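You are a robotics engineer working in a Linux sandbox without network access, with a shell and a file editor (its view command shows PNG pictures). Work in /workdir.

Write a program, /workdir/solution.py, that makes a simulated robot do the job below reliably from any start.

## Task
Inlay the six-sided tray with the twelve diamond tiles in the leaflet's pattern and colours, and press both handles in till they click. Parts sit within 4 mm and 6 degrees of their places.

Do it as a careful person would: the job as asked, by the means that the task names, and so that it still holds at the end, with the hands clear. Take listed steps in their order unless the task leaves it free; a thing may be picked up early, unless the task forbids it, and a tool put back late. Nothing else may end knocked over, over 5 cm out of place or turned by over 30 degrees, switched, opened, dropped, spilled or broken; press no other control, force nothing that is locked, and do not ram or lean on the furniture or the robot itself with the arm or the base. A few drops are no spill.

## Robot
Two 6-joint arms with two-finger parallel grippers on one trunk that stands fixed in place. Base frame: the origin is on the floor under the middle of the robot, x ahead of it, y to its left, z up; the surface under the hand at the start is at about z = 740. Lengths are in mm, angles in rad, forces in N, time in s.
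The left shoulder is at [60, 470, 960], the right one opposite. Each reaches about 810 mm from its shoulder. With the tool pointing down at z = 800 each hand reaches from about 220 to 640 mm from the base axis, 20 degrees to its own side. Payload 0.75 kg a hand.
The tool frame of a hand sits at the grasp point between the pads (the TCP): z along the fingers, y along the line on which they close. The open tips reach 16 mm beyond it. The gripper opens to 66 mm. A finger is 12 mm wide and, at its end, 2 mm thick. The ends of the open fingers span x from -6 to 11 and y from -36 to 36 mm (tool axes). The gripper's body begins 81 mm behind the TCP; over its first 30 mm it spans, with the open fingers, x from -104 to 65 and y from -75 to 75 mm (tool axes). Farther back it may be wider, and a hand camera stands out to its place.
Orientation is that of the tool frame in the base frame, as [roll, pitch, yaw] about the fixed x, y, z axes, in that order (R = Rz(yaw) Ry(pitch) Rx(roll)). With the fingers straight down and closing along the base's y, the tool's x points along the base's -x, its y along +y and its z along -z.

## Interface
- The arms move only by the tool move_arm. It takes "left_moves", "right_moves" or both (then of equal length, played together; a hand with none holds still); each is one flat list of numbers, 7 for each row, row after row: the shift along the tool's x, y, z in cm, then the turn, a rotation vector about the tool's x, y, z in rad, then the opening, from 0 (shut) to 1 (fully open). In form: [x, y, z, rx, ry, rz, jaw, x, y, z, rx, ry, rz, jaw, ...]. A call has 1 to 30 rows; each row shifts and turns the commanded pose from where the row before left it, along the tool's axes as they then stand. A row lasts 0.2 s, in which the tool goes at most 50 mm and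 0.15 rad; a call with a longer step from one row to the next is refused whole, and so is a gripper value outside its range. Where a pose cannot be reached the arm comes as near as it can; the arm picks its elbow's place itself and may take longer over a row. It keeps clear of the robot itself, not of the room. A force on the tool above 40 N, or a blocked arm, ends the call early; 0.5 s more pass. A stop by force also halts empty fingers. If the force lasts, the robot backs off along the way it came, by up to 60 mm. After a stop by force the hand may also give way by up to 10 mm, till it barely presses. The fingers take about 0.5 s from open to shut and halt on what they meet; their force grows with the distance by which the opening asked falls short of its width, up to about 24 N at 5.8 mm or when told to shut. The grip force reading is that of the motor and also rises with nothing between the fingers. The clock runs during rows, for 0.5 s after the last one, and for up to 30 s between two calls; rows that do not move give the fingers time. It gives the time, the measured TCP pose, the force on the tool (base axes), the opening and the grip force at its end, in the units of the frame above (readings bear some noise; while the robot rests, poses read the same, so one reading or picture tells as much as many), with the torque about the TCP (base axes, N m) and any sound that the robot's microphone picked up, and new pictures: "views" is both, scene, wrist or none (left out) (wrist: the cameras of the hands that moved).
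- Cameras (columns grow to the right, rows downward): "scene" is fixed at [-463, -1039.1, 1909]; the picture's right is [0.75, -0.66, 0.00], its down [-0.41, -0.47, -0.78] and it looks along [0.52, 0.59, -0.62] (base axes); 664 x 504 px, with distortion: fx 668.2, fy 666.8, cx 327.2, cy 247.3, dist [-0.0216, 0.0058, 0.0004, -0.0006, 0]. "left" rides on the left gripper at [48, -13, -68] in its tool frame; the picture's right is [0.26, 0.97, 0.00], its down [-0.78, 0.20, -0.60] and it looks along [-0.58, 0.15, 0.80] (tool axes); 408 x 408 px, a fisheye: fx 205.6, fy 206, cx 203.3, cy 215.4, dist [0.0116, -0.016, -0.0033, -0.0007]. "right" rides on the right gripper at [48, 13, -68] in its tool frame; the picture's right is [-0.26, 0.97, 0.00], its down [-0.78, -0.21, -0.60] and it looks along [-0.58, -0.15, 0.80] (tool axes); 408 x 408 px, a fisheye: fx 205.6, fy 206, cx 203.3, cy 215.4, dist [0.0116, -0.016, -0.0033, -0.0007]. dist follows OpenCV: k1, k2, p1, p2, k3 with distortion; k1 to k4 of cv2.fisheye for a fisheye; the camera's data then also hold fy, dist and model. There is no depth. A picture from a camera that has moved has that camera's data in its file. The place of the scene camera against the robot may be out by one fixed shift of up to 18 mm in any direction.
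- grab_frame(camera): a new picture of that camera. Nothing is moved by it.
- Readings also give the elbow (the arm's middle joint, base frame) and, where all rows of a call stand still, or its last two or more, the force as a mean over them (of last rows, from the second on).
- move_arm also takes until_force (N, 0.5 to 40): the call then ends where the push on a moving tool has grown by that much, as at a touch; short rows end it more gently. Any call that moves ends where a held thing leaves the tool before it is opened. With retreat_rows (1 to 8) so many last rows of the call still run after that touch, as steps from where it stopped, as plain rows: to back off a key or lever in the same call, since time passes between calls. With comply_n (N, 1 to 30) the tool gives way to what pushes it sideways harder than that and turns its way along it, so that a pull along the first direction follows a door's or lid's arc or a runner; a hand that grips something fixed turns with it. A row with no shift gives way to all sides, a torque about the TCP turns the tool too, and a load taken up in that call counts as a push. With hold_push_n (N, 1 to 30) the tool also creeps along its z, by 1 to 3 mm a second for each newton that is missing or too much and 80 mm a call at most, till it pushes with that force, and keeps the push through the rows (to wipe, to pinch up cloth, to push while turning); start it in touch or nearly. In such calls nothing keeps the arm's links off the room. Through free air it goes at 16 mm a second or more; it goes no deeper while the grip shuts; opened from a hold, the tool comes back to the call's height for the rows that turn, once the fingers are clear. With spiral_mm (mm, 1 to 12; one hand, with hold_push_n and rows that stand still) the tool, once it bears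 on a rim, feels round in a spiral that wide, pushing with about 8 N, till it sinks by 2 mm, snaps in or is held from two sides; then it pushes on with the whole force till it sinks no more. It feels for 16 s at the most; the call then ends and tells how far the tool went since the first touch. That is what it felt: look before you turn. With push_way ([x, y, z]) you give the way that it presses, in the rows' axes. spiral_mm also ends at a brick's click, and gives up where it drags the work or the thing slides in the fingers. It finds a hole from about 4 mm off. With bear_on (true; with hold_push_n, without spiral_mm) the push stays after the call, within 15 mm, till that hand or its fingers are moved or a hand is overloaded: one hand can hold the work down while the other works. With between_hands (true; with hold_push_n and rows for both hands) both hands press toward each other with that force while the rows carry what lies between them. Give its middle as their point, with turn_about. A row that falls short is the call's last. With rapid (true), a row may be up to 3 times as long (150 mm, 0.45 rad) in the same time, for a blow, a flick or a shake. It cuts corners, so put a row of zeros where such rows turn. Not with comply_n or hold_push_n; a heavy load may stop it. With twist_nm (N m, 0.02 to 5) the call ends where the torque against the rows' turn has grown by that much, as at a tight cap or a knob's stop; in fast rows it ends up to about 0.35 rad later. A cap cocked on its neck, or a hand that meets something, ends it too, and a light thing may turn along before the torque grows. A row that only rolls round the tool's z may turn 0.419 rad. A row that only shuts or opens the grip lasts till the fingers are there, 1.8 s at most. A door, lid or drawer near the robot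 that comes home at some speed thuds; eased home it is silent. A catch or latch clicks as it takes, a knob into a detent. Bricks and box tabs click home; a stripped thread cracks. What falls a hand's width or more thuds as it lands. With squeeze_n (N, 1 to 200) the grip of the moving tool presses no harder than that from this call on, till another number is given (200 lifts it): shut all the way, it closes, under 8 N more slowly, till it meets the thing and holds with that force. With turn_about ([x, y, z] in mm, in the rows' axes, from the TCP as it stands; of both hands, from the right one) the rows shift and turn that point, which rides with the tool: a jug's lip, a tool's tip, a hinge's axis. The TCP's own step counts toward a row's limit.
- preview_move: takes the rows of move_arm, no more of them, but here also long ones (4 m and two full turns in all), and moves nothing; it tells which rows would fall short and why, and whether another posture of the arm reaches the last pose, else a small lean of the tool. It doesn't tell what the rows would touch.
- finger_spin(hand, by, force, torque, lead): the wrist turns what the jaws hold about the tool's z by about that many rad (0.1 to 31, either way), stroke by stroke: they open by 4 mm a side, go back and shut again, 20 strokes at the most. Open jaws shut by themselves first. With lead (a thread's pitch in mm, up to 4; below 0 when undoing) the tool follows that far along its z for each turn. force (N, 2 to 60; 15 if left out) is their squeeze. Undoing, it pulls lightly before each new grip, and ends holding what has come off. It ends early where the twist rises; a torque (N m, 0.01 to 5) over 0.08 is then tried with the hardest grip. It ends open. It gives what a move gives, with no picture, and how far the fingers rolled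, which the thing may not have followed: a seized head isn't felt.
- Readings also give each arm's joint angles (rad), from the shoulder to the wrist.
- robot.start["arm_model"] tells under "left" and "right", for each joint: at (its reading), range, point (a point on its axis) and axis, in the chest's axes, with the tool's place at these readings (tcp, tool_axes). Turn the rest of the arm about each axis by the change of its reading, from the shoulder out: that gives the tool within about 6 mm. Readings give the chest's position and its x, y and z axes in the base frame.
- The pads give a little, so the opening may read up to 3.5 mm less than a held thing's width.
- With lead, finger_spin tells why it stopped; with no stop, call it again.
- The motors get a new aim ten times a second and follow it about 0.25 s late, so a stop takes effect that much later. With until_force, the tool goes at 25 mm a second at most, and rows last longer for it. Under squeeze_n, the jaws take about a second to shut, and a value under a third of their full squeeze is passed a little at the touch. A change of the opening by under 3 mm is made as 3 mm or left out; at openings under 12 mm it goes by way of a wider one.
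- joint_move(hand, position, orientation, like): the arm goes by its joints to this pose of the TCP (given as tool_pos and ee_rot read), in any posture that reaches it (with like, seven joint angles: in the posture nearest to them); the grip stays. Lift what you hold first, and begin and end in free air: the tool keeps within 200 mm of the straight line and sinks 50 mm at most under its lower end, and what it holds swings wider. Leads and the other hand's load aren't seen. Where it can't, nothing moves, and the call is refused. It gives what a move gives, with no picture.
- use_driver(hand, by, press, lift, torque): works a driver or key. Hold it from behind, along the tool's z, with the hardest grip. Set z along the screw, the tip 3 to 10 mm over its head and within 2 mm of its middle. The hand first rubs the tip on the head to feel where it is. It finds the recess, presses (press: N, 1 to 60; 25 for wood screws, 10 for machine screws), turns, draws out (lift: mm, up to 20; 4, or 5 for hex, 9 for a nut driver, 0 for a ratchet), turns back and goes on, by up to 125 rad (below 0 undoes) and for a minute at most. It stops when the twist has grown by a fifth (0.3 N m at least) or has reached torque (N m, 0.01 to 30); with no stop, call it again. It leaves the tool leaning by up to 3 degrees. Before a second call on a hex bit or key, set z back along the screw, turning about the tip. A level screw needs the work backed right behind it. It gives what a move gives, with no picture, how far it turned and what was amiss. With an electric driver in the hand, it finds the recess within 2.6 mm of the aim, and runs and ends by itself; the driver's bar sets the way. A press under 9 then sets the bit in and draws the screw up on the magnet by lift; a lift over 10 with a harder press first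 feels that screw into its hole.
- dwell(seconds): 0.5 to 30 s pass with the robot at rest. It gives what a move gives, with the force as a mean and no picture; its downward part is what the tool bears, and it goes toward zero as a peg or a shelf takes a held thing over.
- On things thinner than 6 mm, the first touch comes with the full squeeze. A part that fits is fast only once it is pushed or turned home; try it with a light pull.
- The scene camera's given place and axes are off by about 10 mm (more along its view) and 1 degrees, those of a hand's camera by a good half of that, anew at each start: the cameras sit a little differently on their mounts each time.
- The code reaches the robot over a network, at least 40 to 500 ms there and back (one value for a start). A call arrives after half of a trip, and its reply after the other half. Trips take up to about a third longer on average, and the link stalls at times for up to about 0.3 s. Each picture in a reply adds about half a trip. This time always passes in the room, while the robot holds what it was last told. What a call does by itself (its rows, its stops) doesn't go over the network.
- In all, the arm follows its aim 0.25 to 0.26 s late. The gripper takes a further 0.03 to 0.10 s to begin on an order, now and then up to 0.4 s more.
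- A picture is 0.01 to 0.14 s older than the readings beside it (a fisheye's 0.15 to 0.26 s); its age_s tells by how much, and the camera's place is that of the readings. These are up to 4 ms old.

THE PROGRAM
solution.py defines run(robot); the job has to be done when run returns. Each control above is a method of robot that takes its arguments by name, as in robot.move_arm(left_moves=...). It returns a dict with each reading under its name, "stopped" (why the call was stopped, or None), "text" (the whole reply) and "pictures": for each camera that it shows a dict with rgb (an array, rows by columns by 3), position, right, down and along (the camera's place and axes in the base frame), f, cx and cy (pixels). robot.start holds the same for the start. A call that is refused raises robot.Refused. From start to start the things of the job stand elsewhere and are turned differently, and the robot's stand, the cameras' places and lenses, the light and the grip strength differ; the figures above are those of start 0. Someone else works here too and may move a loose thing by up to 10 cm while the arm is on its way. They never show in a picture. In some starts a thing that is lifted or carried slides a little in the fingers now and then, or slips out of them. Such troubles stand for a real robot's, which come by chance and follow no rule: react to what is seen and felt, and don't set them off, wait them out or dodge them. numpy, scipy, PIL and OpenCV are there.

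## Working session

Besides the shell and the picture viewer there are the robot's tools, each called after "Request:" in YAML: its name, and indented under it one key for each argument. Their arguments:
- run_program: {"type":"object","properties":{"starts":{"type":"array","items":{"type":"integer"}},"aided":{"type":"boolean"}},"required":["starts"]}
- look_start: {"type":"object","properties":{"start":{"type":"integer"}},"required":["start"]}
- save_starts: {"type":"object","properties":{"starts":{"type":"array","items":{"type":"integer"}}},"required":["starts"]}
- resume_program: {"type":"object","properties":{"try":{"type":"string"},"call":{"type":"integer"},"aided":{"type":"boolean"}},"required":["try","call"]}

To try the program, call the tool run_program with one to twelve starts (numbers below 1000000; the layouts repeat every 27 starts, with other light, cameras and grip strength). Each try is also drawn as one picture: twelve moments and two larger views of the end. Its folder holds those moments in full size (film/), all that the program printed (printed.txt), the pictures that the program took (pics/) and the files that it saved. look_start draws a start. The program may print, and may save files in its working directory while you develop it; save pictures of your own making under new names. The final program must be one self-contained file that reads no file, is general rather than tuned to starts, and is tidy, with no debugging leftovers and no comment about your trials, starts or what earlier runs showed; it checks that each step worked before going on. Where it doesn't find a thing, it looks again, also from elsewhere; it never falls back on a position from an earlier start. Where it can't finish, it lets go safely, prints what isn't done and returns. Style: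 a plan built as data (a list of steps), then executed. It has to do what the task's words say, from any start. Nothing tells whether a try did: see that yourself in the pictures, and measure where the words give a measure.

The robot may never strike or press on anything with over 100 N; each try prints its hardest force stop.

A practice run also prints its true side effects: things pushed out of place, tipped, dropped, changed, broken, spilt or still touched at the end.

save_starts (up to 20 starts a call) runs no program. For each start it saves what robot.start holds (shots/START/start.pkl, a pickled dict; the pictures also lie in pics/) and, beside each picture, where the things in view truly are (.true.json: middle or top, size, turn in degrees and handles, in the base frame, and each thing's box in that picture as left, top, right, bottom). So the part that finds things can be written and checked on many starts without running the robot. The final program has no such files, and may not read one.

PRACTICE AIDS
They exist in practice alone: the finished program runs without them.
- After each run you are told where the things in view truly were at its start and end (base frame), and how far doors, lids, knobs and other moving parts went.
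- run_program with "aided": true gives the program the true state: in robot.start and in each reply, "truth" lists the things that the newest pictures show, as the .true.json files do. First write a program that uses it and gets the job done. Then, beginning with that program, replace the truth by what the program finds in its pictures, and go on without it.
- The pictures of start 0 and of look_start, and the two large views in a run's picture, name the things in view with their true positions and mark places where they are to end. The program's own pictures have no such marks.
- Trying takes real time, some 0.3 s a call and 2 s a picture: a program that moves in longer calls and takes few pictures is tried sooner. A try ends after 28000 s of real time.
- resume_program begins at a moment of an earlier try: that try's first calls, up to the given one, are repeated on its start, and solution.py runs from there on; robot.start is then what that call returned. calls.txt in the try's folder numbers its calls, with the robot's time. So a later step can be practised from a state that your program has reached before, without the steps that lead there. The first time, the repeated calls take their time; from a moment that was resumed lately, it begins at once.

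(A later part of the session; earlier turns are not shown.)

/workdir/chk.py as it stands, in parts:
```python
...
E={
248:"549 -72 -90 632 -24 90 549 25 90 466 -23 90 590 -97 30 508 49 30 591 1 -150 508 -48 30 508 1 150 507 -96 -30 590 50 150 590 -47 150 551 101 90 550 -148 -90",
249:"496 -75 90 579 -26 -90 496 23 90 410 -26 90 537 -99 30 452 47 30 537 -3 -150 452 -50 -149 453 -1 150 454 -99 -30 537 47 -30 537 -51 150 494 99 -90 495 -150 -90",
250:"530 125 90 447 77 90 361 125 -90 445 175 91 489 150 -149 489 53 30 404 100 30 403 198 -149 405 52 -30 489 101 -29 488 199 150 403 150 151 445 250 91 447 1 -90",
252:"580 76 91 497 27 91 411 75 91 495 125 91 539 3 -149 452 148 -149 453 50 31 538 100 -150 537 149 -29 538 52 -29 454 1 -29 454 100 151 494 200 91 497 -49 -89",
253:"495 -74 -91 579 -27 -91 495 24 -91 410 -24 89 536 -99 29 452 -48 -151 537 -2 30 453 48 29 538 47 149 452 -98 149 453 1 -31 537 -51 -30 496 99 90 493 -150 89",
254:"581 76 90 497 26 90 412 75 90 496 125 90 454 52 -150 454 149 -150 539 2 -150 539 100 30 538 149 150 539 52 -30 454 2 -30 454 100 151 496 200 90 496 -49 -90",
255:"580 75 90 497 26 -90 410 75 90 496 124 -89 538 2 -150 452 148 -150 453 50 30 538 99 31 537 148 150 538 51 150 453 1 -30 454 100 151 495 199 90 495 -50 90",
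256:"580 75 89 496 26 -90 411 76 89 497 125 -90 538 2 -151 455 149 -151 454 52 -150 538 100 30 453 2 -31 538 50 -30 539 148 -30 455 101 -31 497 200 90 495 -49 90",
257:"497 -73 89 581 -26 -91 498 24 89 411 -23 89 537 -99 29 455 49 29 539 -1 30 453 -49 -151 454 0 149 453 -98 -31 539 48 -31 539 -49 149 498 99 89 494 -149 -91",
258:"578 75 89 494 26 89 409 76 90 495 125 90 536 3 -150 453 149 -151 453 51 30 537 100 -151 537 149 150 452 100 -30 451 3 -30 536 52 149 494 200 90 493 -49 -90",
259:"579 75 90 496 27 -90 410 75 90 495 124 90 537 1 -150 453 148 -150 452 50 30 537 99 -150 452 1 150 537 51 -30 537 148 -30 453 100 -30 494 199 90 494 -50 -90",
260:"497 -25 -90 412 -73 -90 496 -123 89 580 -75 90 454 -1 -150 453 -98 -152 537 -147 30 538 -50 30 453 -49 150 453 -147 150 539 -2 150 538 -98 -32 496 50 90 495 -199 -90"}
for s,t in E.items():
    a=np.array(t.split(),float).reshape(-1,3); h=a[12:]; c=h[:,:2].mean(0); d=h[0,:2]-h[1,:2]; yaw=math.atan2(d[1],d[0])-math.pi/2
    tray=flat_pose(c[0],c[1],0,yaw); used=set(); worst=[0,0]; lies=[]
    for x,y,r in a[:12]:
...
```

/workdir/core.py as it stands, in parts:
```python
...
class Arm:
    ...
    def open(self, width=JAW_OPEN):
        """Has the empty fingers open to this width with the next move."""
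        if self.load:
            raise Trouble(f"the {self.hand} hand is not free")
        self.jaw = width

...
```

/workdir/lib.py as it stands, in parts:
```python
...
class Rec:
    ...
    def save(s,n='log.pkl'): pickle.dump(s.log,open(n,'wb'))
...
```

View /workdir/v/ends054.png

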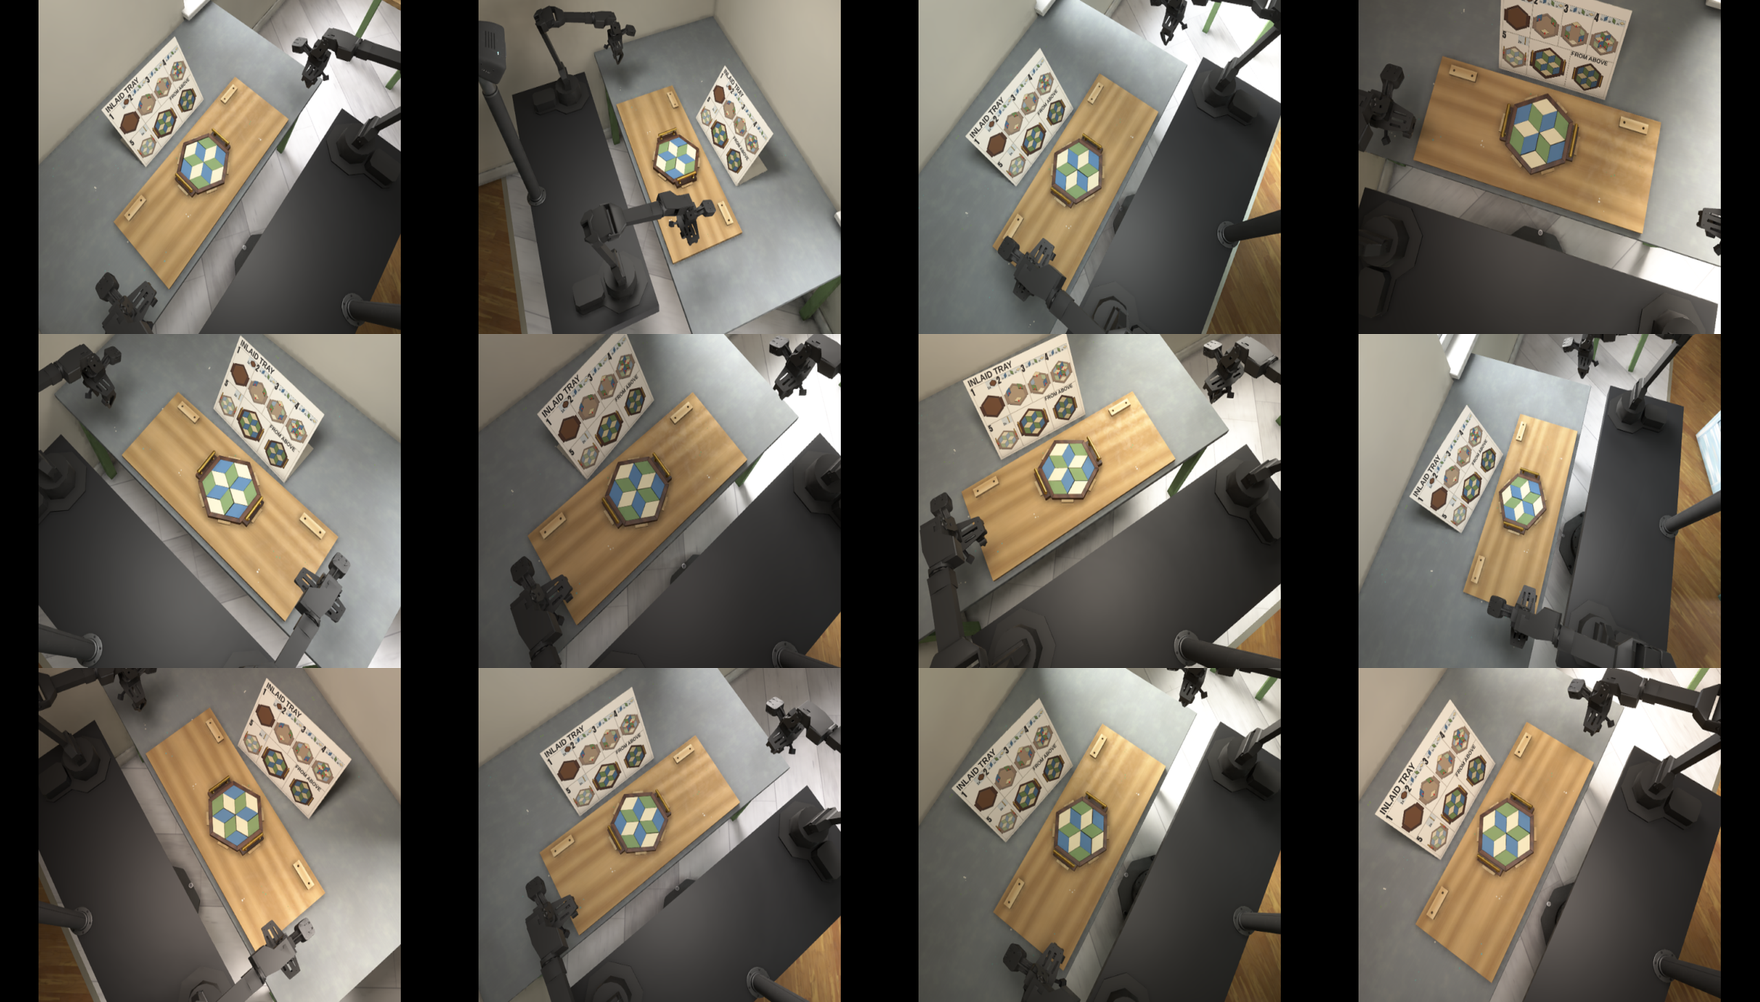

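Request:
run_program:
  starts: [261,262,263,264,265,266,267,268,269,270,271,272]

```text
start 261: the program ran to its end; ended at 1571 s after 696 calls; force stops 0; side effects: none; picture: runs/055_start261/film.png
truly, at the start (base frame, mm): cream diamond tile middle [333.0, 200.0, 761.0], turned 85.0 degrees; cream diamond tile middle [564.0, -235.0, 761.0], turned -34.0 degrees; cream diamond tile middle [448.0, 327.0, 761.0], turned -88.0 degrees; cream diamond tile middle [448.0, -377.0, 761.0], turned -93.0 degrees; green diamond tile middle [438.0, -257.0, 761.0], turned -95.0 degrees; green diamond tile middle [536.0, 161.0, 761.0], turned 175.0 degrees; green diamond tile middle [536.0, -377.0, 761.0], turned -93.0 degrees; green diamond tile middle [315.0, 392.0, 761.0], turned 88.0 degrees; blue diamond tile middle [536.0, 327.0, 761.0], turned -88.0 degrees; blue diamond tile middle [350.0, -257.0, 761.0], turned -93.0 degrees; blue diamond tile middle [438.0, 207.0, 761.0], turned -86.0 degrees; blue diamond tile middle [360.0, -377.0, 761.0], turned -95.0 degrees; brass handle middle [657.0, 305.0, 756.0], turned 1.0 degrees; brass handle middle [634.0, -404.0, 761.0], turned 69.0 degrees; six-sided tray middle [495.0, -25.0, 765.0], turned -90.0 degrees; inlay carrying board middle [475.0, -25.0, 753.0], turned -90.0 degrees
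truly, at the end (base frame, mm): cream diamond tile middle [494.0, -74.0, 769.0], turned -90.0 degrees; cream diamond tile middle [579.0, -25.0, 769.0], turned 90.0 degrees; cream diamond tile middle [495.0, 24.0, 769.0], turned 90.0 degrees; cream diamond tile middle [411.0, -24.0, 769.0], turned 90.0 degrees; green diamond tile middle [537.0, -98.0, 769.0], turned 30.0 degrees; green diamond tile middle [452.0, 48.0, 769.0], turned -150.0 degrees; green diamond tile middle [537.0, 0.0, 769.0], turned 30.0 degrees; green diamond tile middle [452.0, -51.0, 769.0], turned 29.0 degrees; blue diamond tile middle [453.0, 0.0, 769.0], turned 150.0 degrees; blue diamond tile middle [453.0, -99.0, 769.0], turned -30.0 degrees; blue diamond tile middle [537.0, 48.0, 769.0], turned -30.0 degrees; blue diamond tile middle [537.0, -49.0, 769.0], turned 150.0 degrees; brass handle middle [494.0, 99.0, 789.0], turned 90.0 degrees; brass handle middle [494.0, -150.0, 789.0], turned -90.0 degrees
press the left handle in: the handle has turned too far in the fingers
press the right handle in: the handle has turned too far in the fingers
Done.

start 262: the program ran to its end; ended at 1522 s after 673 calls; force stops 0; side effects: none; picture: runs/055_start262/film.png
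truly, at the start (base frame, mm): cream diamond tile middle [334.0, 207.0, 761.0], turned 169.0 degrees; cream diamond tile middle [526.0, -257.0, 761.0], turned -95.0 degrees; cream diamond tile middle [448.0, 327.0, 761.0], turned -88.0 degrees; cream diamond tile middle [448.0, -377.0, 761.0], turned -93.0 degrees; green diamond tile middle [438.0, -257.0, 761.0], turned -95.0 degrees; green diamond tile middle [526.0, 207.0, 761.0], turned -88.0 degrees; green diamond tile middle [536.0, -377.0, 761.0], turned -93.0 degrees; green diamond tile middle [353.0, 404.0, 761.0], turned 107.0 degrees; blue diamond tile middle [547.0, 372.0, 761.0], turned 125.0 degrees; blue diamond tile middle [350.0, -257.0, 761.0], turned -93.0 degrees; blue diamond tile middle [438.0, 207.0, 761.0], turned -86.0 degrees; blue diamond tile middle [339.0, -400.0, 761.0], turned -58.0 degrees; brass handle middle [692.0, 329.0, 747.0], turned 180.0 degrees; brass handle middle [523.0, -461.0, 756.0], turned -90.0 degrees; six-sided tray middle [495.0, -25.0, 765.0], turned -90.0 degrees; inlay carrying board middle [475.0, -25.0, 753.0], turned -90.0 degrees
truly, at the end (base frame, mm): cream diamond tile middle [495.0, 23.0, 769.0], turned -90.0 degrees; cream diamond tile middle [578.0, -25.0, 769.0], turned -90.0 degrees; cream diamond tile middle [496.0, -73.0, 769.0], turned 90.0 degrees; cream diamond tile middle [409.0, -25.0, 769.0], turned 90.0 degrees; green diamond tile middle [537.0, -98.0, 769.0], turned -150.0 degrees; green diamond tile middle [452.0, 48.0, 769.0], turned 30.0 degrees; green diamond tile middle [537.0, -1.0, 769.0], turned 30.0 degrees; green diamond tile middle [452.0, -50.0, 769.0], turned 29.0 degrees; blue diamond tile middle [453.0, 0.0, 769.0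], turned 150.0 degrees; blue diamond tile middle [451.0, -99.0, 769.0], turned -30.0 degrees; blue diamond tile middle [536.0, 48.0, 769.0], turned -30.0 degrees; blue diamond tile middle [537.0, -49.0, 769.0], turned 150.0 degrees; brass handle middle [494.0, 99.0, 789.0], turned 90.0 degrees; brass handle middle [494.0, -150.0, 789.0], turned -90.0 degrees
lay the tile at -90 degrees: the tile does not lie flat in its slot
Done.

start 263: the program ran to its end; ended at 1455 s after 641 calls; force stops 0; side effects: none; picture: runs/055_start263/film.png
truly, at the start (base frame, mm): cream diamond tile middle [350.0, 257.0, 761.0], turned -86.0 degrees; cream diamond tile middle [560.0, -173.0, 761.0], turned -90.0 degrees; cream diamond tile middle [448.0, 377.0, 761.0], turned -88.0 degrees; cream diamond tile middle [448.0, -327.0, 761.0], turned -93.0 degrees; green diamond tile middle [438.0, -207.0, 761.0], turned -95.0 degrees; green diamond tile middle [522.0, 421.0, 761.0], turned 95.0 degrees; green diamond tile middle [576.0, -400.0, 761.0], turned 3.0 degrees; green diamond tile middle [339.0, 380.0, 761.0], turned 7.0 degrees; blue diamond tile middle [633.0, 446.0, 761.0], turned 18.0 degrees; blue diamond tile middle [350.0, -207.0, 761.0], turned -93.0 degrees; blue diamond tile middle [438.0, 257.0, 761.0], turned -86.0 degrees; blue diamond tile middle [333.0, -364.0, 761.0], turned -100.0 degrees; brass handle middle [715.0, 317.0, 747.0], turned -10.0 degrees; brass handle middle [610.0, -305.0, 781.0], turned 0.0 degrees; six-sided tray middle [495.0, 25.0, 765.0], turned -90.0 degrees; inlay carrying board middle [475.0, 25.0, 753.0], turned -90.0 degrees
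truly, at the end (base frame, mm): cream diamond tile middle [581.0, 26.0, 769.0], turned 91.0 degrees; cream diamond tile middle [498.0, -23.0, 769.0], turned -89.0 degrees; cream diamond tile middle [411.0, 24.0, 769.0], turned 91.0 degrees; cream diamond tile middle [497.0, 73.0, 769.0], turned 90.0 degrees; green diamond tile middle [539.0, -48.0, 769.0], turned -149.0 degrees; green diamond tile middle [453.0, 98.0, 769.0], turned -149.0 degrees; green diamond tile middle [454.0, -1.0, 769.0], turned 31.0 degrees; green diamond tile middle [539.0, 50.0, 769.0], turned -150.0 degrees; blue diamond tile middle [539.0, 2.0, 769.0], turned -30.0 degrees; blue diamond tile middle [455.0, -49.0, 769.0], turned -29.0 degrees; blue diamond tile middle [538.0, 98.0, 769.0], turned 150.0 degrees; blue diamond tile middle [454.0, 50.0, 769.0], turned -29.0 degrees; brass handle middle [495.0, 149.0, 789.0], turned -89.0 degrees; brass handle middle [497.0, -100.0, 789.0], turned 91.0 degrees
lay the tile at 120 degrees: a move was stopped: stopped in row 9 (left hand): the held thing left the tool; the commanded pose is now the measured one
Done.

start 264: the program ran to its end; ended at 1592 s after 720 calls; force stops 0; side effects: none; picture: runs/055_start264/film.png
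truly, at the start (base frame, mm): cream diamond tile middle [400.0, 257.0, 761.0], turned -86.0 degrees; cream diamond tile middle [620.0, -186.0, 761.0], turned -125.0 degrees; cream diamond tile middle [488.0, 428.0, 761.0], turned -96.0 degrees; cream diamond tile middle [498.0, -327.0, 761.0], turned -93.0 degrees; green diamond tile middle [488.0, -207.0, 761.0], turned -95.0 degrees; green diamond tile middle [595.0, 219.0, 761.0], turned -168.0 degrees; green diamond tile middle [586.0, -327.0, 761.0], turned -93.0 degrees; green diamond tile middle [385.0, 422.0, 761.0], turned -6.0 degrees; blue diamond tile middle [586.0, 377.0, 761.0], turned -88.0 degrees; blue diamond tile middle [370.0, -219.0, 761.0], turned 146.0 degrees; blue diamond tile middle [488.0, 257.0, 761.0], turned -86.0 degrees; blue diamond tile middle [368.0, -390.0, 761.0], turned -125.0 degrees; brass handle middle [660.0, 355.0, 781.0], turned 0.0 degrees; brass handle middle [692.0, -391.0, 762.0], turned 94.0 degrees; six-sided tray middle [545.0, 25.0, 765.0], turned -90.0 degrees; inlay carrying board middle [525.0, 25.0, 753.0], turned -90.0 degrees
truly, at the end (base frame, mm): cream diamond tile middle [633.0, 23.0, 769.0], turned 91.0 degrees; cream diamond tile middle [552.0, -27.0, 769.0], turned -88.0 degrees; cream diamond tile middle [467.0, 18.0, 769.0], turned 91.0 degrees; cream diamond tile middle [550.0, 69.0, 769.0], turned 91.0 degrees; green diamond tile middle [593.0, -52.0, 769.0], turned -148.0 degrees; green diamond tile middle [508.0, 92.0, 769.0], turned -149.0 degrees; green diamond tile middle [510.0, -5.0, 769.0], turned 32.0 degrees; green diamond tile middle [591.0, 46.0, 769.0], turned -148.0 degrees; blue diamond tile middle [592.0, -2.0, 769.0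], turned 151.0 degrees; blue diamond tile middle [511.0, -53.0, 769.0], turned -29.0 degrees; blue diamond tile middle [590.0, 95.0, 769.0], turned 151.0 degrees; blue diamond tile middle [509.0, 44.0, 769.0], turned -29.0 degrees; brass handle middle [549.0, 145.0, 789.0], turned -88.0 degrees; brass handle middle [555.0, -104.0, 789.0], turned -88.0 degrees
Done.

start 265: the program ran to its end; ended at 1191 s after 511 calls; force stops 0; side effects: none; picture: runs/055_start265/film.png
truly, at the start (base frame, mm): cream diamond tile middle [350.0, 307.0, 761.0], turned -86.0 degrees; cream diamond tile middle [526.0, -157.0, 761.0], turned -95.0 degrees; cream diamond tile middle [454.0, 493.0, 761.0], turned 83.0 degrees; cream diamond tile middle [448.0, -277.0, 761.0], turned -93.0 degrees; green diamond tile middle [438.0, -157.0, 761.0], turned -95.0 degrees; green diamond tile middle [526.0, 307.0, 761.0], turned -88.0 degrees; green diamond tile middle [522.0, -307.0, 761.0], turned 92.0 degrees; green diamond tile middle [355.0, 520.0, 756.0], turned 133.0 degrees; blue diamond tile middle [600.0, 508.0, 760.0], turned -64.0 degrees; blue diamond tile middle [350.0, -157.0, 761.0], turned -93.0 degrees; blue diamond tile middle [438.0, 307.0, 761.0], turned -86.0 degrees; blue diamond tile middle [343.0, -286.0, 761.0], turned 93.0 degrees; brass handle middle [661.0, 380.0, 755.0], turned 6.0 degrees; brass handle middle [609.0, -135.0, 762.0], turned -167.0 degrees; six-sided tray middle [495.0, 75.0, 765.0], turned -90.0 degrees; inlay carrying board middle [475.0, 75.0, 753.0], turned -90.0 degrees
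truly, at the end (base frame, mm): cream diamond tile middle [581.0, 75.0, 769.0], turned 90.0 degrees; cream diamond tile middle [498.0, 26.0, 769.0], turned -90.0 degrees; cream diamond tile middle [412.0, 75.0, 769.0], turned -90.0 degrees; cream diamond tile middle [497.0, 124.0, 769.0], turned -90.0 degrees; green diamond tile middle [457.0, 52.0, 769.0], turned -150.0 degrees; green diamond tile middle [455.0, 148.0, 769.0], turned -150.0 degrees; green diamond tile middle [539.0, 2.0, 769.0], turned -150.0 degrees; green diamond tile middle [538.0, 100.0, 769.0], turned -150.0 degrees; blue diamond tile middle [454.0, 2.0, 769.0], turned 150.0 degrees; blue diamond tile middle [539.0, 51.0, 769.0], turned -30.0 degrees; blue diamond tile middle [539.0, 148.0, 769.0], turned -30.0 degrees; blue diamond tile middle [455.0, 100.0, 769.0], turned -30.0 degrees; brass handle middle [497.0, 199.0, 789.0], turned 89.0 degrees; brass handle middle [496.0, -49.0, 789.0], turned -90.0 degrees
Done.

start 266: the program ran to its end; ended at 1919 s after 763 calls; force stops 0; side effects: none; picture: runs/055_start266/film.png
truly, at the start (base frame, mm): cream diamond tile middle [350.0, 207.0, 761.0], turned -86.0 degrees; cream diamond tile middle [526.0, -257.0, 761.0], turned -95.0 degrees; cream diamond tile middle [506.0, 355.0, 761.0], turned 140.0 degrees; cream diamond tile middle [662.0, -309.0, 757.0], turned 137.0 degrees; green diamond tile middle [438.0, -257.0, 761.0], turned -95.0 degrees; green diamond tile middle [526.0, 207.0, 761.0], turned -88.0 degrees; green diamond tile middle [536.0, -377.0, 761.0], turned -93.0 degrees; green diamond tile middle [360.0, 327.0, 761.0], turned -86.0 degrees; blue diamond tile middle [634.0, 401.0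, 761.0], turned 104.0 degrees; blue diamond tile middle [325.0, -254.0, 761.0], turned 122.0 degrees; blue diamond tile middle [438.0, 207.0, 761.0], turned -86.0 degrees; blue diamond tile middle [446.0, -412.0, 761.0], turned -78.0 degrees; brass handle middle [649.0, 227.0, 757.0], turned 63.0 degrees; brass handle middle [623.0, -420.0, 762.0], turned -59.0 degrees; six-sided tray middle [495.0, -25.0, 765.0], turned -90.0 degrees; inlay carrying board middle [475.0, -25.0, 753.0], turned -90.0 degrees
truly, at the end (base frame, mm): cream diamond tile middle [579.0, -27.0, 769.0], turned -91.0 degrees; cream diamond tile middle [410.0, -23.0, 769.0], turned -91.0 degrees; cream diamond tile middle [496.0, 24.0, 769.0], turned 89.0 degrees; cream diamond tile middle [493.0, -73.0, 769.0], turned -92.0 degrees; green diamond tile middle [538.0, -2.0, 769.0], turned 29.0 degrees; green diamond tile middle [451.0, -48.0, 769.0], turned 29.0 degrees; green diamond tile middle [535.0, -99.0, 769.0], turned 29.0 degrees; green diamond tile middle [453.0, 49.0, 769.0], turned 29.0 degrees; blue diamond tile middle [453.0, 1.0, 769.0], turned -31.0 degrees; blue diamond tile middle [536.0, -50.0, 769.0], turned -31.0 degrees; blue diamond tile middle [538.0, 47.0, 769.0], turned -31.0 degrees; blue diamond tile middle [451.0, -98.0, 769.0], turned -31.0 degrees; brass handle middle [497.0, 99.0, 789.0], turned 89.0 degrees; brass handle middle [492.0, -150.0, 789.0], turned -91.0 degrees
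lay the tile at 90 degrees: a move was stopped: stopped in row 9 (left hand): the held thing left the tool; the commanded pose is now the measured one
find the loose things again: not found: green tile
lay the tile at 150 degrees: a move was stopped: stopped in row 10 (left hand): the held thing left the tool; the commanded pose is now the measured one
Done.

start 267: the program ran to its end; ended at 1499 s after 734 calls; force stops 0; side effects: none; picture: runs/055_start267/film.png
truly, at the start (base frame, mm): cream diamond tile middle [409.0, 155.0, 761.0], turned -99.0 degrees; cream diamond tile middle [626.0, -257.0, 761.0], turned -95.0 degrees; cream diamond tile middle [548.0, 327.0, 761.0], turned -88.0 degrees; cream diamond tile middle [548.0, -377.0, 761.0], turned -93.0 degrees; green diamond tile middle [538.0, -257.0, 761.0], turned -95.0 degrees; green diamond tile middle [626.0, 207.0, 761.0], turned -88.0 degrees; green diamond tile middle [636.0, -377.0, 761.0], turned -93.0 degrees; green diamond tile middle [455.0, 410.0, 760.0], turned -102.0 degrees; blue diamond tile middle [636.0, 327.0, 761.0], turned -88.0 degrees; blue diamond tile middle [428.0, -234.0, 761.0], turned -114.0 degrees; blue diamond tile middle [538.0, 207.0, 761.0], turned -86.0 degrees; blue diamond tile middle [439.0, -418.0, 761.0], turned -41.0 degrees; brass handle middle [710.0, 305.0, 781.0], turned 0.0 degrees; brass handle middle [727.0, -416.0, 762.0], turned -64.0 degrees; inlay carrying board middle [575.0, -25.0, 753.0], turned -90.0 degrees; six-sided tray middle [595.0, -25.0, 765.0], turned -90.0 degrees
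truly, at the end (base frame, mm): cream diamond tile middle [598.0, -72.0, 769.0], turned -89.0 degrees; cream diamond tile middle [680.0, -23.0, 769.0], turned -89.0 degrees; cream diamond tile middle [597.0, 24.0, 769.0], turned 91.0 degrees; cream diamond tile middle [514.0, -24.0, 769.0], turned 91.0 degrees; green diamond tile middle [640.0, -95.0, 769.0], turned 31.0 degrees; green diamond tile middle [555.0, 48.0, 769.0], turned 31.0 degrees; green diamond tile middle [639.0, 1.0, 769.0], turned 31.0 degrees; green diamond tile middle [556.0, -48.0, 769.0], turned 31.0 degrees; blue diamond tile middle [556.0, 0.0, 769.0], turned 151.0 degrees; blue diamond tile middle [557.0, -97.0, 769.0], turned -29.0 degrees; blue diamond tile middle [637.0, 50.0, 769.0], turned -29.0 degrees; blue diamond tile middle [639.0, -47.0, 769.0], turned 151.0 degrees; brass handle middle [598.0, 101.0, 789.0], turned -90.0 degrees; brass handle middle [600.0, -148.0, 789.0], turned -89.0 degrees
press the left handle in: the handle has turned too far in the fingers
press the right handle in: the handle does not stand on its lug
Done.

start 268: the program ran to its end; ended at 1804 s after 848 calls; force stops 0; side effects: none; picture: runs/055_start268/film.png
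truly, at the start (base frame, mm): cream diamond tile middle [368.0, 178.0, 761.0], turned -39.0 degrees; cream diamond tile middle [643.0, -281.0, 761.0], turned -28.0 degrees; cream diamond tile middle [366.0, 2.0, 761.0], turned 98.0 degrees; cream diamond tile middle [475.0, -489.0, 761.0], turned 10.0 degrees; green diamond tile middle [483.0, -364.0, 761.0], turned -90.0 degrees; green diamond tile middle [500.0, 313.0, 761.0], turned -67.0 degrees; green diamond tile middle [595.0, -493.0, 761.0], turned -108.0 degrees; green diamond tile middle [374.0, 346.0, 761.0], turned 74.0 degrees; blue diamond tile middle [586.0, 142.0, 761.0], turned 102.0 degrees; blue diamond tile middle [358.0, -281.0, 761.0], turned -71.0 degrees; blue diamond tile middle [479.0, 140.0, 761.0], turned -107.0 degrees; blue diamond tile middle [366.0, -434.0, 761.0], turned 66.0 degrees; brass handle middle [687.0, 343.0, 753.0], turned 52.0 degrees; brass handle middle [692.0, -510.0, 753.0], turned -31.0 degrees; six-sided tray middle [545.0, -75.0, 765.0], turned -90.0 degrees; inlay carrying board middle [525.0, -75.0, 753.0], turned -90.0 degrees
truly, at the end (base frame, mm): cream diamond tile middle [547.0, -124.0, 769.0], turned -91.0 degrees; cream diamond tile middle [630.0, -77.0, 769.0], turned 89.0 degrees; cream diamond tile middle [464.0, -75.0, 769.0], turned 89.0 degrees; cream diamond tile middle [547.0, -28.0, 769.0], turned -91.0 degrees; green diamond tile middle [506.0, -4.0, 769.0], turned -151.0 degrees; green diamond tile middle [589.0, -52.0, 769.0], turned 29.0 degrees; green diamond tile middle [587.0, -150.0, 769.0], turned 30.0 degrees; green diamond tile middle [505.0, -100.0, 769.0], turned -151.0 degrees; blue diamond tile middle [506.0, -52.0,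 769.0], turned 150.0 degrees; blue diamond tile middle [505.0, -148.0, 769.0], turned 149.0 degrees; blue diamond tile middle [588.0, -3.0, 769.0], turned 149.0 degrees; blue diamond tile middle [588.0, -100.0, 769.0], turned 149.0 degrees; brass handle middle [550.0, 48.0, 789.0], turned 89.0 degrees; brass handle middle [548.0, -201.0, 789.0], turned -90.0 degrees
bring the tray within reach: the handle cannot be made out in the fingers
lay the tile at -90 degrees: the tile does not go into its slot
press the left handle in: the handle has turned too far in the fingers
Done.

start 269: the program ran to its end; ended at 1194 s after 573 calls; force stops 0; side effects: none; picture: runs/055_start269/film.png
truly, at the start (base frame, mm): cream diamond tile middle [350.0, 207.0, 761.0], turned -86.0 degrees; cream diamond tile middle [526.0, -257.0, 761.0], turned -95.0 degrees; cream diamond tile middle [448.0, 327.0, 761.0], turned -88.0 degrees; cream diamond tile middle [448.0, -377.0, 761.0], turned -93.0 degrees; green diamond tile middle [438.0, -257.0, 761.0], turned -95.0 degrees; green diamond tile middle [526.0, 207.0, 761.0], turned -88.0 degrees; green diamond tile middle [548.0, -389.0, 761.0], turned 71.0 degrees; green diamond tile middle [360.0, 327.0, 761.0], turned -86.0 degrees; blue diamond tile middle [536.0, 327.0, 761.0], turned -88.0 degrees; blue diamond tile middle [329.0, -298.0, 761.0], turned -68.0 degrees; blue diamond tile middle [436.0, 188.0, 761.0], turned 109.0 degrees; blue diamond tile middle [338.0, -421.0, 761.0], turned 162.0 degrees; brass handle middle [664.0, 335.0, 754.0], turned 6.0 degrees; brass handle middle [646.0, -407.0, 758.0], turned 56.0 degrees; six-sided tray middle [495.0, -25.0, 765.0], turned -90.0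 degrees; inlay carrying board middle [475.0, -25.0, 753.0], turned -90.0 degrees
truly, at the end (base frame, mm): cream diamond tile middle [496.0, -73.0, 769.0], turned 92.0 degrees; cream diamond tile middle [581.0, -24.0, 769.0], turned -90.0 degrees; cream diamond tile middle [497.0, 24.0, 769.0], turned 90.0 degrees; cream diamond tile middle [412.0, -25.0, 769.0], turned 90.0 degrees; green diamond tile middle [539.0, -97.0, 769.0], turned 31.0 degrees; green diamond tile middle [453.0, 49.0, 769.0], turned 30.0 degrees; green diamond tile middle [539.0, 0.0, 769.0], turned -150.0 degrees; green diamond tile middle [454.0, -49.0, 769.0], turned 30.0 degrees; blue diamond tile middle [539.0, 48.0, 769.0], turned 150.0 degrees; blue diamond tile middle [454.0, -98.0, 769.0], turned 150.0 degrees; blue diamond tile middle [453.0, 1.0, 769.0], turned -30.0 degrees; blue diamond tile middle [538.0, -49.0, 769.0], turned -29.0 degrees; brass handle middle [495.0, 100.0, 789.0], turned 90.0 degrees; brass handle middle [497.0, -149.0, 789.0], turned -90.0 degrees
press the right handle in: the handle cannot be made out in the fingers
Done.

start 270: the program ran to its end; ended at 1423 s after 649 calls; force stops 0; side effects: none; picture: runs/055_start270/film.png
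truly, at the start (base frame, mm): cream diamond tile middle [373.0, 282.0, 761.0], turned -39.0 degrees; cream diamond tile middle [622.0, -187.0, 761.0], turned 108.0 degrees; cream diamond tile middle [498.0, 377.0, 761.0], turned -88.0 degrees; cream diamond tile middle [498.0, -327.0, 761.0], turned -93.0 degrees; green diamond tile middle [488.0, -207.0, 761.0], turned -95.0 degrees; green diamond tile middle [576.0, 257.0, 761.0], turned -88.0 degrees; green diamond tile middle [601.0, -372.0, 761.0], turned 160.0 degrees; green diamond tile middle [378.0, 438.0, 761.0], turned -128.0 degrees; blue diamond tile middle [586.0, 377.0, 761.0], turned -88.0 degrees; blue diamond tile middle [394.0, -186.0, 761.0], turned 77.0 degrees; blue diamond tile middle [488.0, 257.0, 761.0], turned -86.0 degrees; blue diamond tile middle [381.0, -381.0, 761.0], turned 27.0 degrees; brass handle middle [698.0, 417.0, 762.0], turned -156.0 degrees; brass handle middle [714.0, -334.0, 753.0], turned 0.0 degrees; six-sided tray middle [545.0, 25.0, 765.0], turned -90.0 degrees; inlay carrying board middle [525.0, 25.0, 753.0], turned -90.0 degrees
truly, at the end (base frame, mm): cream diamond tile middle [632.0, 24.0, 769.0], turned 90.0 degrees; cream diamond tile middle [549.0, 73.0, 769.0], turned 90.0 degrees; cream diamond tile middle [466.0, 25.0, 769.0], turned 90.0 degrees; cream diamond tile middle [549.0, -24.0, 769.0], turned 90.0 degrees; green diamond tile middle [589.0, -49.0, 769.0], turned -150.0 degrees; green diamond tile middle [508.0, 97.0, 769.0], turned 30.0 degrees; green diamond tile middle [507.0, 1.0, 769.0], turned -150.0 degrees; green diamond tile middle [590.0, 49.0, 769.0], turned 30.0 degrees; blue diamond tile middle [590.0, 98.0, 769.0], turned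 150.0 degrees; blue diamond tile middle [507.0, -47.0, 769.0], turned 150.0 degrees; blue diamond tile middle [590.0, 1.0, 769.0], turned 150.0 degrees; blue diamond tile middle [508.0, 49.0, 769.0], turned -30.0 degrees; brass handle middle [551.0, 149.0, 789.0], turned 90.0 degrees; brass handle middle [550.0, -100.0, 789.0], turned -90.0 degrees
Done.

start 271: the program ran to its end; ended at 1319 s after 654 calls; force stops 0; side effects: none; picture: runs/055_start271/film.png
truly, at the start (base frame, mm): cream diamond tile middle [411.0, 244.0, 761.0], turned 55.0 degrees; cream diamond tile middle [626.0, -207.0, 761.0], turned -95.0 degrees; cream diamond tile middle [548.0, 377.0, 761.0], turned -88.0 degrees; cream diamond tile middle [548.0, -327.0, 761.0], turned -93.0 degrees; green diamond tile middle [538.0, -207.0, 761.0], turned -95.0 degrees; green diamond tile middle [626.0, 257.0, 761.0], turned -88.0 degrees; green diamond tile middle [636.0, -327.0, 761.0], turned -93.0 degrees; green diamond tile middle [460.0, 377.0, 761.0], turned -86.0 degrees; blue diamond tile middle [636.0, 377.0, 761.0], turned -88.0 degrees; blue diamond tile middle [418.0, -55.0, 761.0], turned 86.0 degrees; blue diamond tile middle [538.0, 257.0, 761.0], turned -86.0 degrees; blue diamond tile middle [441.0, -339.0, 761.0], turned -10.0 degrees; brass handle middle [741.0, 281.0, 762.0], turned 125.0 degrees; brass handle middle [708.0, -196.0, 762.0], turned -155.0 degrees; inlay carrying board middle [575.0, 25.0, 753.0], turned -90.0 degrees; six-sided tray middle [595.0, 25.0, 765.0], turned -90.0 degrees
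truly, at the end (base frame, mm): cream diamond tile middle [680.0, 29.0, 769.0], turned -89.0 degrees; cream diamond tile middle [598.0, -21.0, 769.0], turned -89.0 degrees; cream diamond tile middle [514.0, 26.0, 769.0], turned 91.0 degrees; cream diamond tile middle [597.0, 75.0, 769.0], turned 91.0 degrees; green diamond tile middle [639.0, -45.0, 769.0], turned -149.0 degrees; green diamond tile middle [555.0, 98.0, 769.0], turned -149.0 degrees; green diamond tile middle [556.0, 3.0, 769.0], turned 31.0 degrees; green diamond tile middle [638.0, 52.0, 769.0], turned 31.0 degrees; blue diamond tile middle [639.0, 4.0, 769.0], turned 151.0 degrees; blue diamond tile middle [557.0, -45.0, 769.0], turned -29.0 degrees; blue diamond tile middle [637.0, 101.0, 769.0], turned 151.0 degrees; blue diamond tile middle [555.0, 50.0, 769.0], turned 151.0 degrees; brass handle middle [597.0, 152.0, 789.0], turned 91.0 degrees; brass handle middle [601.0, -97.0, 789.0], turned -89.0 degrees
lay the tile at 180 degrees: a move was stopped: stopped in row 24 (left hand): the held thing left the tool; the commanded pose is now the measured one
Done.

start 272: the program ran to its end; ended at 1935 s after 802 calls; force stops 0; side effects: none; picture: runs/055_start272/film.png
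truly, at the start (base frame, mm): cream diamond tile middle [333.0, 234.0, 761.0], turned -159.0 degrees; cream diamond tile middle [526.0, -257.0, 761.0], turned -95.0 degrees; cream diamond tile middle [448.0, 327.0, 761.0], turned -88.0 degrees; cream diamond tile middle [448.0, -377.0, 761.0], turned -93.0 degrees; green diamond tile middle [438.0, -257.0, 761.0], turned -95.0 degrees; green diamond tile middle [595.0, 200.0, 761.0], turned 77.0 degrees; green diamond tile middle [539.0, -459.0, 760.0], turned -95.0 degrees; green diamond tile middle [334.0, 379.0, 761.0], turned -37.0 degrees; blue diamond tile middle [536.0, 327.0, 761.0], turned -88.0 degrees; blue diamond tile middle [328.0, -225.0, 761.0], turned -90.0 degrees; blue diamond tile middle [438.0, 207.0, 761.0], turned -86.0 degrees; blue diamond tile middle [342.0, -428.0, 761.0], turned 13.0 degrees; brass handle middle [687.0, 334.0, 747.0], turned 177.0 degrees; brass handle middle [604.0, -241.0, 762.0], turned -17.0 degrees; six-sided tray middle [495.0, -25.0, 765.0], turned -90.0 degrees; inlay carrying board middle [475.0, -25.0, 753.0], turned -90.0 degrees
truly, at the end (base frame, mm): cream diamond tile middle [497.0, -75.0, 769.0], turned 91.0 degrees; cream diamond tile middle [580.0, -25.0, 769.0], turned -90.0 degrees; cream diamond tile middle [495.0, 23.0, 769.0], turned 91.0 degrees; cream diamond tile middle [411.0, -25.0, 769.0], turned 90.0 degrees; green diamond tile middle [539.0, -98.0, 769.0], turned 31.0 degrees; green diamond tile middle [538.0, -1.0, 769.0], turned 30.0 degrees; green diamond tile middle [454.0, -50.0, 769.0], turned 31.0 degrees; green diamond tile middle [453.0, 47.0, 769.0], turned -150.0 degrees; blue diamond tile middle [453.0, -1.0, 769.0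], turned 150.0 degrees; blue diamond tile middle [454.0, -99.0, 769.0], turned 150.0 degrees; blue diamond tile middle [537.0, 47.0, 769.0], turned -29.0 degrees; blue diamond tile middle [539.0, -49.0, 769.0], turned 150.0 degrees; brass handle middle [495.0, 99.0, 789.0], turned 90.0 degrees; brass handle middle [496.0, -150.0, 789.0], turned -90.0 degrees
lay the tile at -60 degrees: a move was stopped: stopped in row 22 (right hand): the held thing left the tool; the commanded pose is now the measured one
lay the tile at 0 degrees: a pose is beyond the right arm's reach
lay the tile at 120 degrees: a move was stopped: stopped in row 22 (left hand): the held thing left the tool; the commanded pose is now the measured one
press the left handle in: the handle does not stand on its lug
press the right handle in: a move was stopped: stopped in row 9 (right hand): the held thing left the tool; the commanded pose is now the measured one
Done.
```

```bash
cd /workdir && python - <<'EOF'
import re
s=open('chk.py').read()
new='''E={
248:"549 -72 -90 632 -24 90 549 25 90 466 -23 90 590 -97 30 508 49 30 591 1 -150 508 -48 30 508 1 150 507 -96 -30 590 50 150 590 -47 150 551 101 90 550 -148 -90",
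261:"494 -74 -90 579 -25 90 495 24 90 411 -24 90 537 -98 30 452 48 -150 537 0 30 452 -51 29 453 0 150 453 -99 -30 537 48 -30 537 -49 150 494 99 90 494 -150 -90",
262:"495 23 -90 578 -25 -90 496 -73 90 409 -25 90 537 -98 -150 452 48 30 537 -1 30 452 -50 29 453 0 150 451 -99 -30 536 48 -30 537 -49 150 494 99 90 494 -150 -90",
263:"581 26 91 498 -23 -89 411 24 91 497 73 90 539 -48 -149 453 98 -149 454 -1 31 539 50 -150 539 2 -30 455 -49 -29 538 98 150 454 50 -29 495 149 -89 497 -100 91",
264:"633 23 91 552 -27 -88 467 18 91 550 69 91 593 -52 -148 508 92 -149 510 -5 32 591 46 -148 592 -2 151 511 -53 -29 590 95 151 509 44 -29 549 145 -88 555 -104 -88",
265:"581 75 90 498 26 -90 412 75 -90 497 124 -90 457 52 -150 455 148 -150 539 2 -150 538 100 -150 454 2 150 539 51 -30 539 148 -30 455 100 -30 497 199 89 496 -49 -90",
266:"579 -27 -91 410 -23 -91 496 24 89 493 -73 -92 538 -2 29 451 -48 29 535 -99 29 453 49 29 453 1 -31 536 -50 -31 538 47 -31 451 -98 -31 497 99 89 492 -150 -91",
267:"598 -72 -89 680 -23 -89 597 24 91 514 -24 91 640 -95 31 555 48 31 639 1 31 556 -48 31 556 0 151 557 -97 -29 637 50 -29 639 -47 151 598 101 -90 600 -148 -89",
268:"547 -124 -91 630 -77 89 464 -75 89 547 -28 -91 506 -4 -151 589 -52 29 587 -150 30 505 -100 -151 506 -52 150 505 -148 149 588 -3 149 588 -100 149 550 48 89 548 -201 -90",
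269:"496 -73 92 581 -24 -90 497 24 90 412 -25 90 539 -97 31 453 49 30 539 0 -150 454 -49 30 539 48 150 454 -98 150 453 1 -30 538 -49 -29 495 100 90 497 -149 -90",
270:"632 24 90 549 73 90 466 25 90 549 -24 90 589 -49 -150 508 97 30 507 1 -150 590 49 30 590 98 150 507 -47 150 590 1 150 508 49 -30 551 149 90 550 -100 -90",
271:"680 29 -89 598 -21 -89 514 26 91 597 75 91 639 -45 -149 555 98 -149 556 3 31 638 52 31 639 4 151 557 -45 -29 637 101 151 555 50 151 597 152 91 601 -97 -89",
272:"497 -75 91 580 -25 -90 495 23 91 411 -25 90 539 -98 31 538 -1 30 454 -50 31 453 47 -150 453 -1 150 454 -99 150 537 47 -29 539 -49 150 495 99 90 496 -150 -90"}
'''
open('chk2.py','w').write(re.sub(r'E=\{.*?\}\n',lambda m:new,s,count=1,flags=re.S))
EOF
python chk2.py; sed -n 175,186p core.py; sed -n 392,396p core.py; python - <<'EOF'
import json,glob
f=sorted(glob.glob('/workdir/shots/*/**/*.true.json',recursive=True))[:1]; print(f); print(open(f[0]).read()[:900] if f else '')
EOF
python - <<'EOF'
import glob
from PIL import Image
fs=[sorted(glob.glob(d+'/film/*'))[-1] for d in sorted(glob.glob('/workdir/runs/055_*'))]
W,H=440,334
m=Image.new('RGB',(W*4,H*3))
for i,f in enumerate(fs): m.paste(Image.open(f).convert('RGB').resize((W,H),Image.LANCZOS),(i%4*W,i//4*H))
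m.save('/workdir/v/ends055.png')
EOF
```

```text
248 12 slots, worst mm/deg [3.1 0.2] lies [{90}, {30}, {150}] handle gap 249.0
261 12 slots, worst mm/deg [2.1 1. ] lies [{90}, {30}, {150}] handle gap 249.0
262 12 slots, worst mm/deg [2.4 1. ] lies [{90}, {30}, {150}] handle gap 249.0
263 12 slots, worst mm/deg [2.1 0.5] lies [{90}, {30}, {150}] handle gap 249.0
264 12 slots, worst mm/deg [3.5 0.6] lies [{90}, {30}, {150}] handle gap 249.1
265 12 slots, worst mm/deg [3.1 0.2] lies [{90}, {30}, {150}] handle gap 248.0
266 12 slots, worst mm/deg [1.4 0.8] lies [{90}, {30}, {150}] handle gap 249.1
267 12 slots, worst mm/deg [3.7 0.5] lies [{90}, {30}, {150}] handle gap 249.0
268 12 slots, worst mm/deg [3.9 0.5] lies [{90}, {30}, {150}] handle gap 249.0
269 12 slots, worst mm/deg [1.7 1.5] lies [{90}, {30}, {150}] handle gap 249.0
270 12 slots, worst mm/deg [3.5 0.2] lies [{90}, {30}, {150}] handle gap 249.0
271 12 slots, worst mm/deg [3.5 0.1] lies [{90}, {30}, {150}] handle gap 249.0
272 12 slots, worst mm/deg [1.5 0.8] lies [{90}, {30}, {150}] handle gap 249.0
TABLE_TOP, BOARD_TOP, BOARD_HALF = 740.0, 755.0, (175.0, 430.0)
TRAY_ON_BOARD = 20.0                        # the tray's middle lies this far beyond the board's
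RIM_OUT, RIM_IN, RIM_TOP, FLOOR = 112.5, 97.7, 20.0, 8.0
LUG_HALF, LUG_OUT, LUG_TOP = 54.0, 136.8, 20.2
HOLE_X, HOLE_Y, HOLE_RADIUS = 36.0, 124.75, 3.25
TILE_LONG, TILE_SHORT, TILE_THICK = 47.8, 27.6, 12.0      # half diagonals
TILE_WIDTH = 2 * TILE_LONG * TILE_SHORT / math.hypot(TILE_LONG, TILE_SHORT)
TILE_CORNERS = np.array([[TILE_LONG, 0], [0, TILE_SHORT], [-TILE_LONG, 0], [0, -TILE_SHORT]])


def hexagon(apothem):
    a = np.arange(6) * 60 * DEG
# A slot of the pattern is named by its bearing from the tray's middle: the outer ones lie
# in the tray's corners, the inner ones make a star between them.
OUTER_RADIUS, INNER_RADIUS, TILE_LEVEL = 84.5, 48.8, FLOOR + TILE_THICK
SLOTS = (60, -60, 180, 0, 120, -120, 30, -30, 90, -90, 150, -150)          # in the leaflet's order
COLOURS, LIES = ("blue", "green", "cream"), (30, 90, 150)
['/workdir/shots/0/pics/000_left.true.json']
{"time_s": 0.0, "things": [{"name": "cream diamond tile", "centre": [373.0, 282.0, 761.0], "size": [96.0, 55.0, 12.0], "yaw": -39.0, "tilt": 0, "foot_top_z": [755.0, 767.0], "box": [253, 155, 291, 185]}, {"name": "cream diamond tile", "centre": [622.0, -187.0, 761.0], "size": [96.0, 55.0, 12.0], "yaw": 108.0, "tilt": 0, "foot_top_z": [755.0, 767.0]}, {"name": "cream diamond tile", "centre": [498.0, 377.0, 761.0], "size": [96.0, 55.0, 12.0], "yaw": -88.0, "tilt": 0, "foot_top_z": [755.0, 767.0]}, {"name": "cream diamond tile", "centre": [498.0, -327.0, 761.0], "size": [96.0, 55.0, 12.0], "yaw": -93.0, "tilt": 0, "foot_top_z": [755.0, 767.0], "box": [10, 173, 38, 197]}, {"name": "green diamond tile", "centre": [488.0, -207.0, 761.0], "size": [96.0, 55.0, 12.0], "yaw": -95.0, "tilt": 0, "foot_top_z": [755.0, 767.0], "box": [40, 174, 67, 190]}, {"name": "green diamond tile", "centre": [576.0
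```

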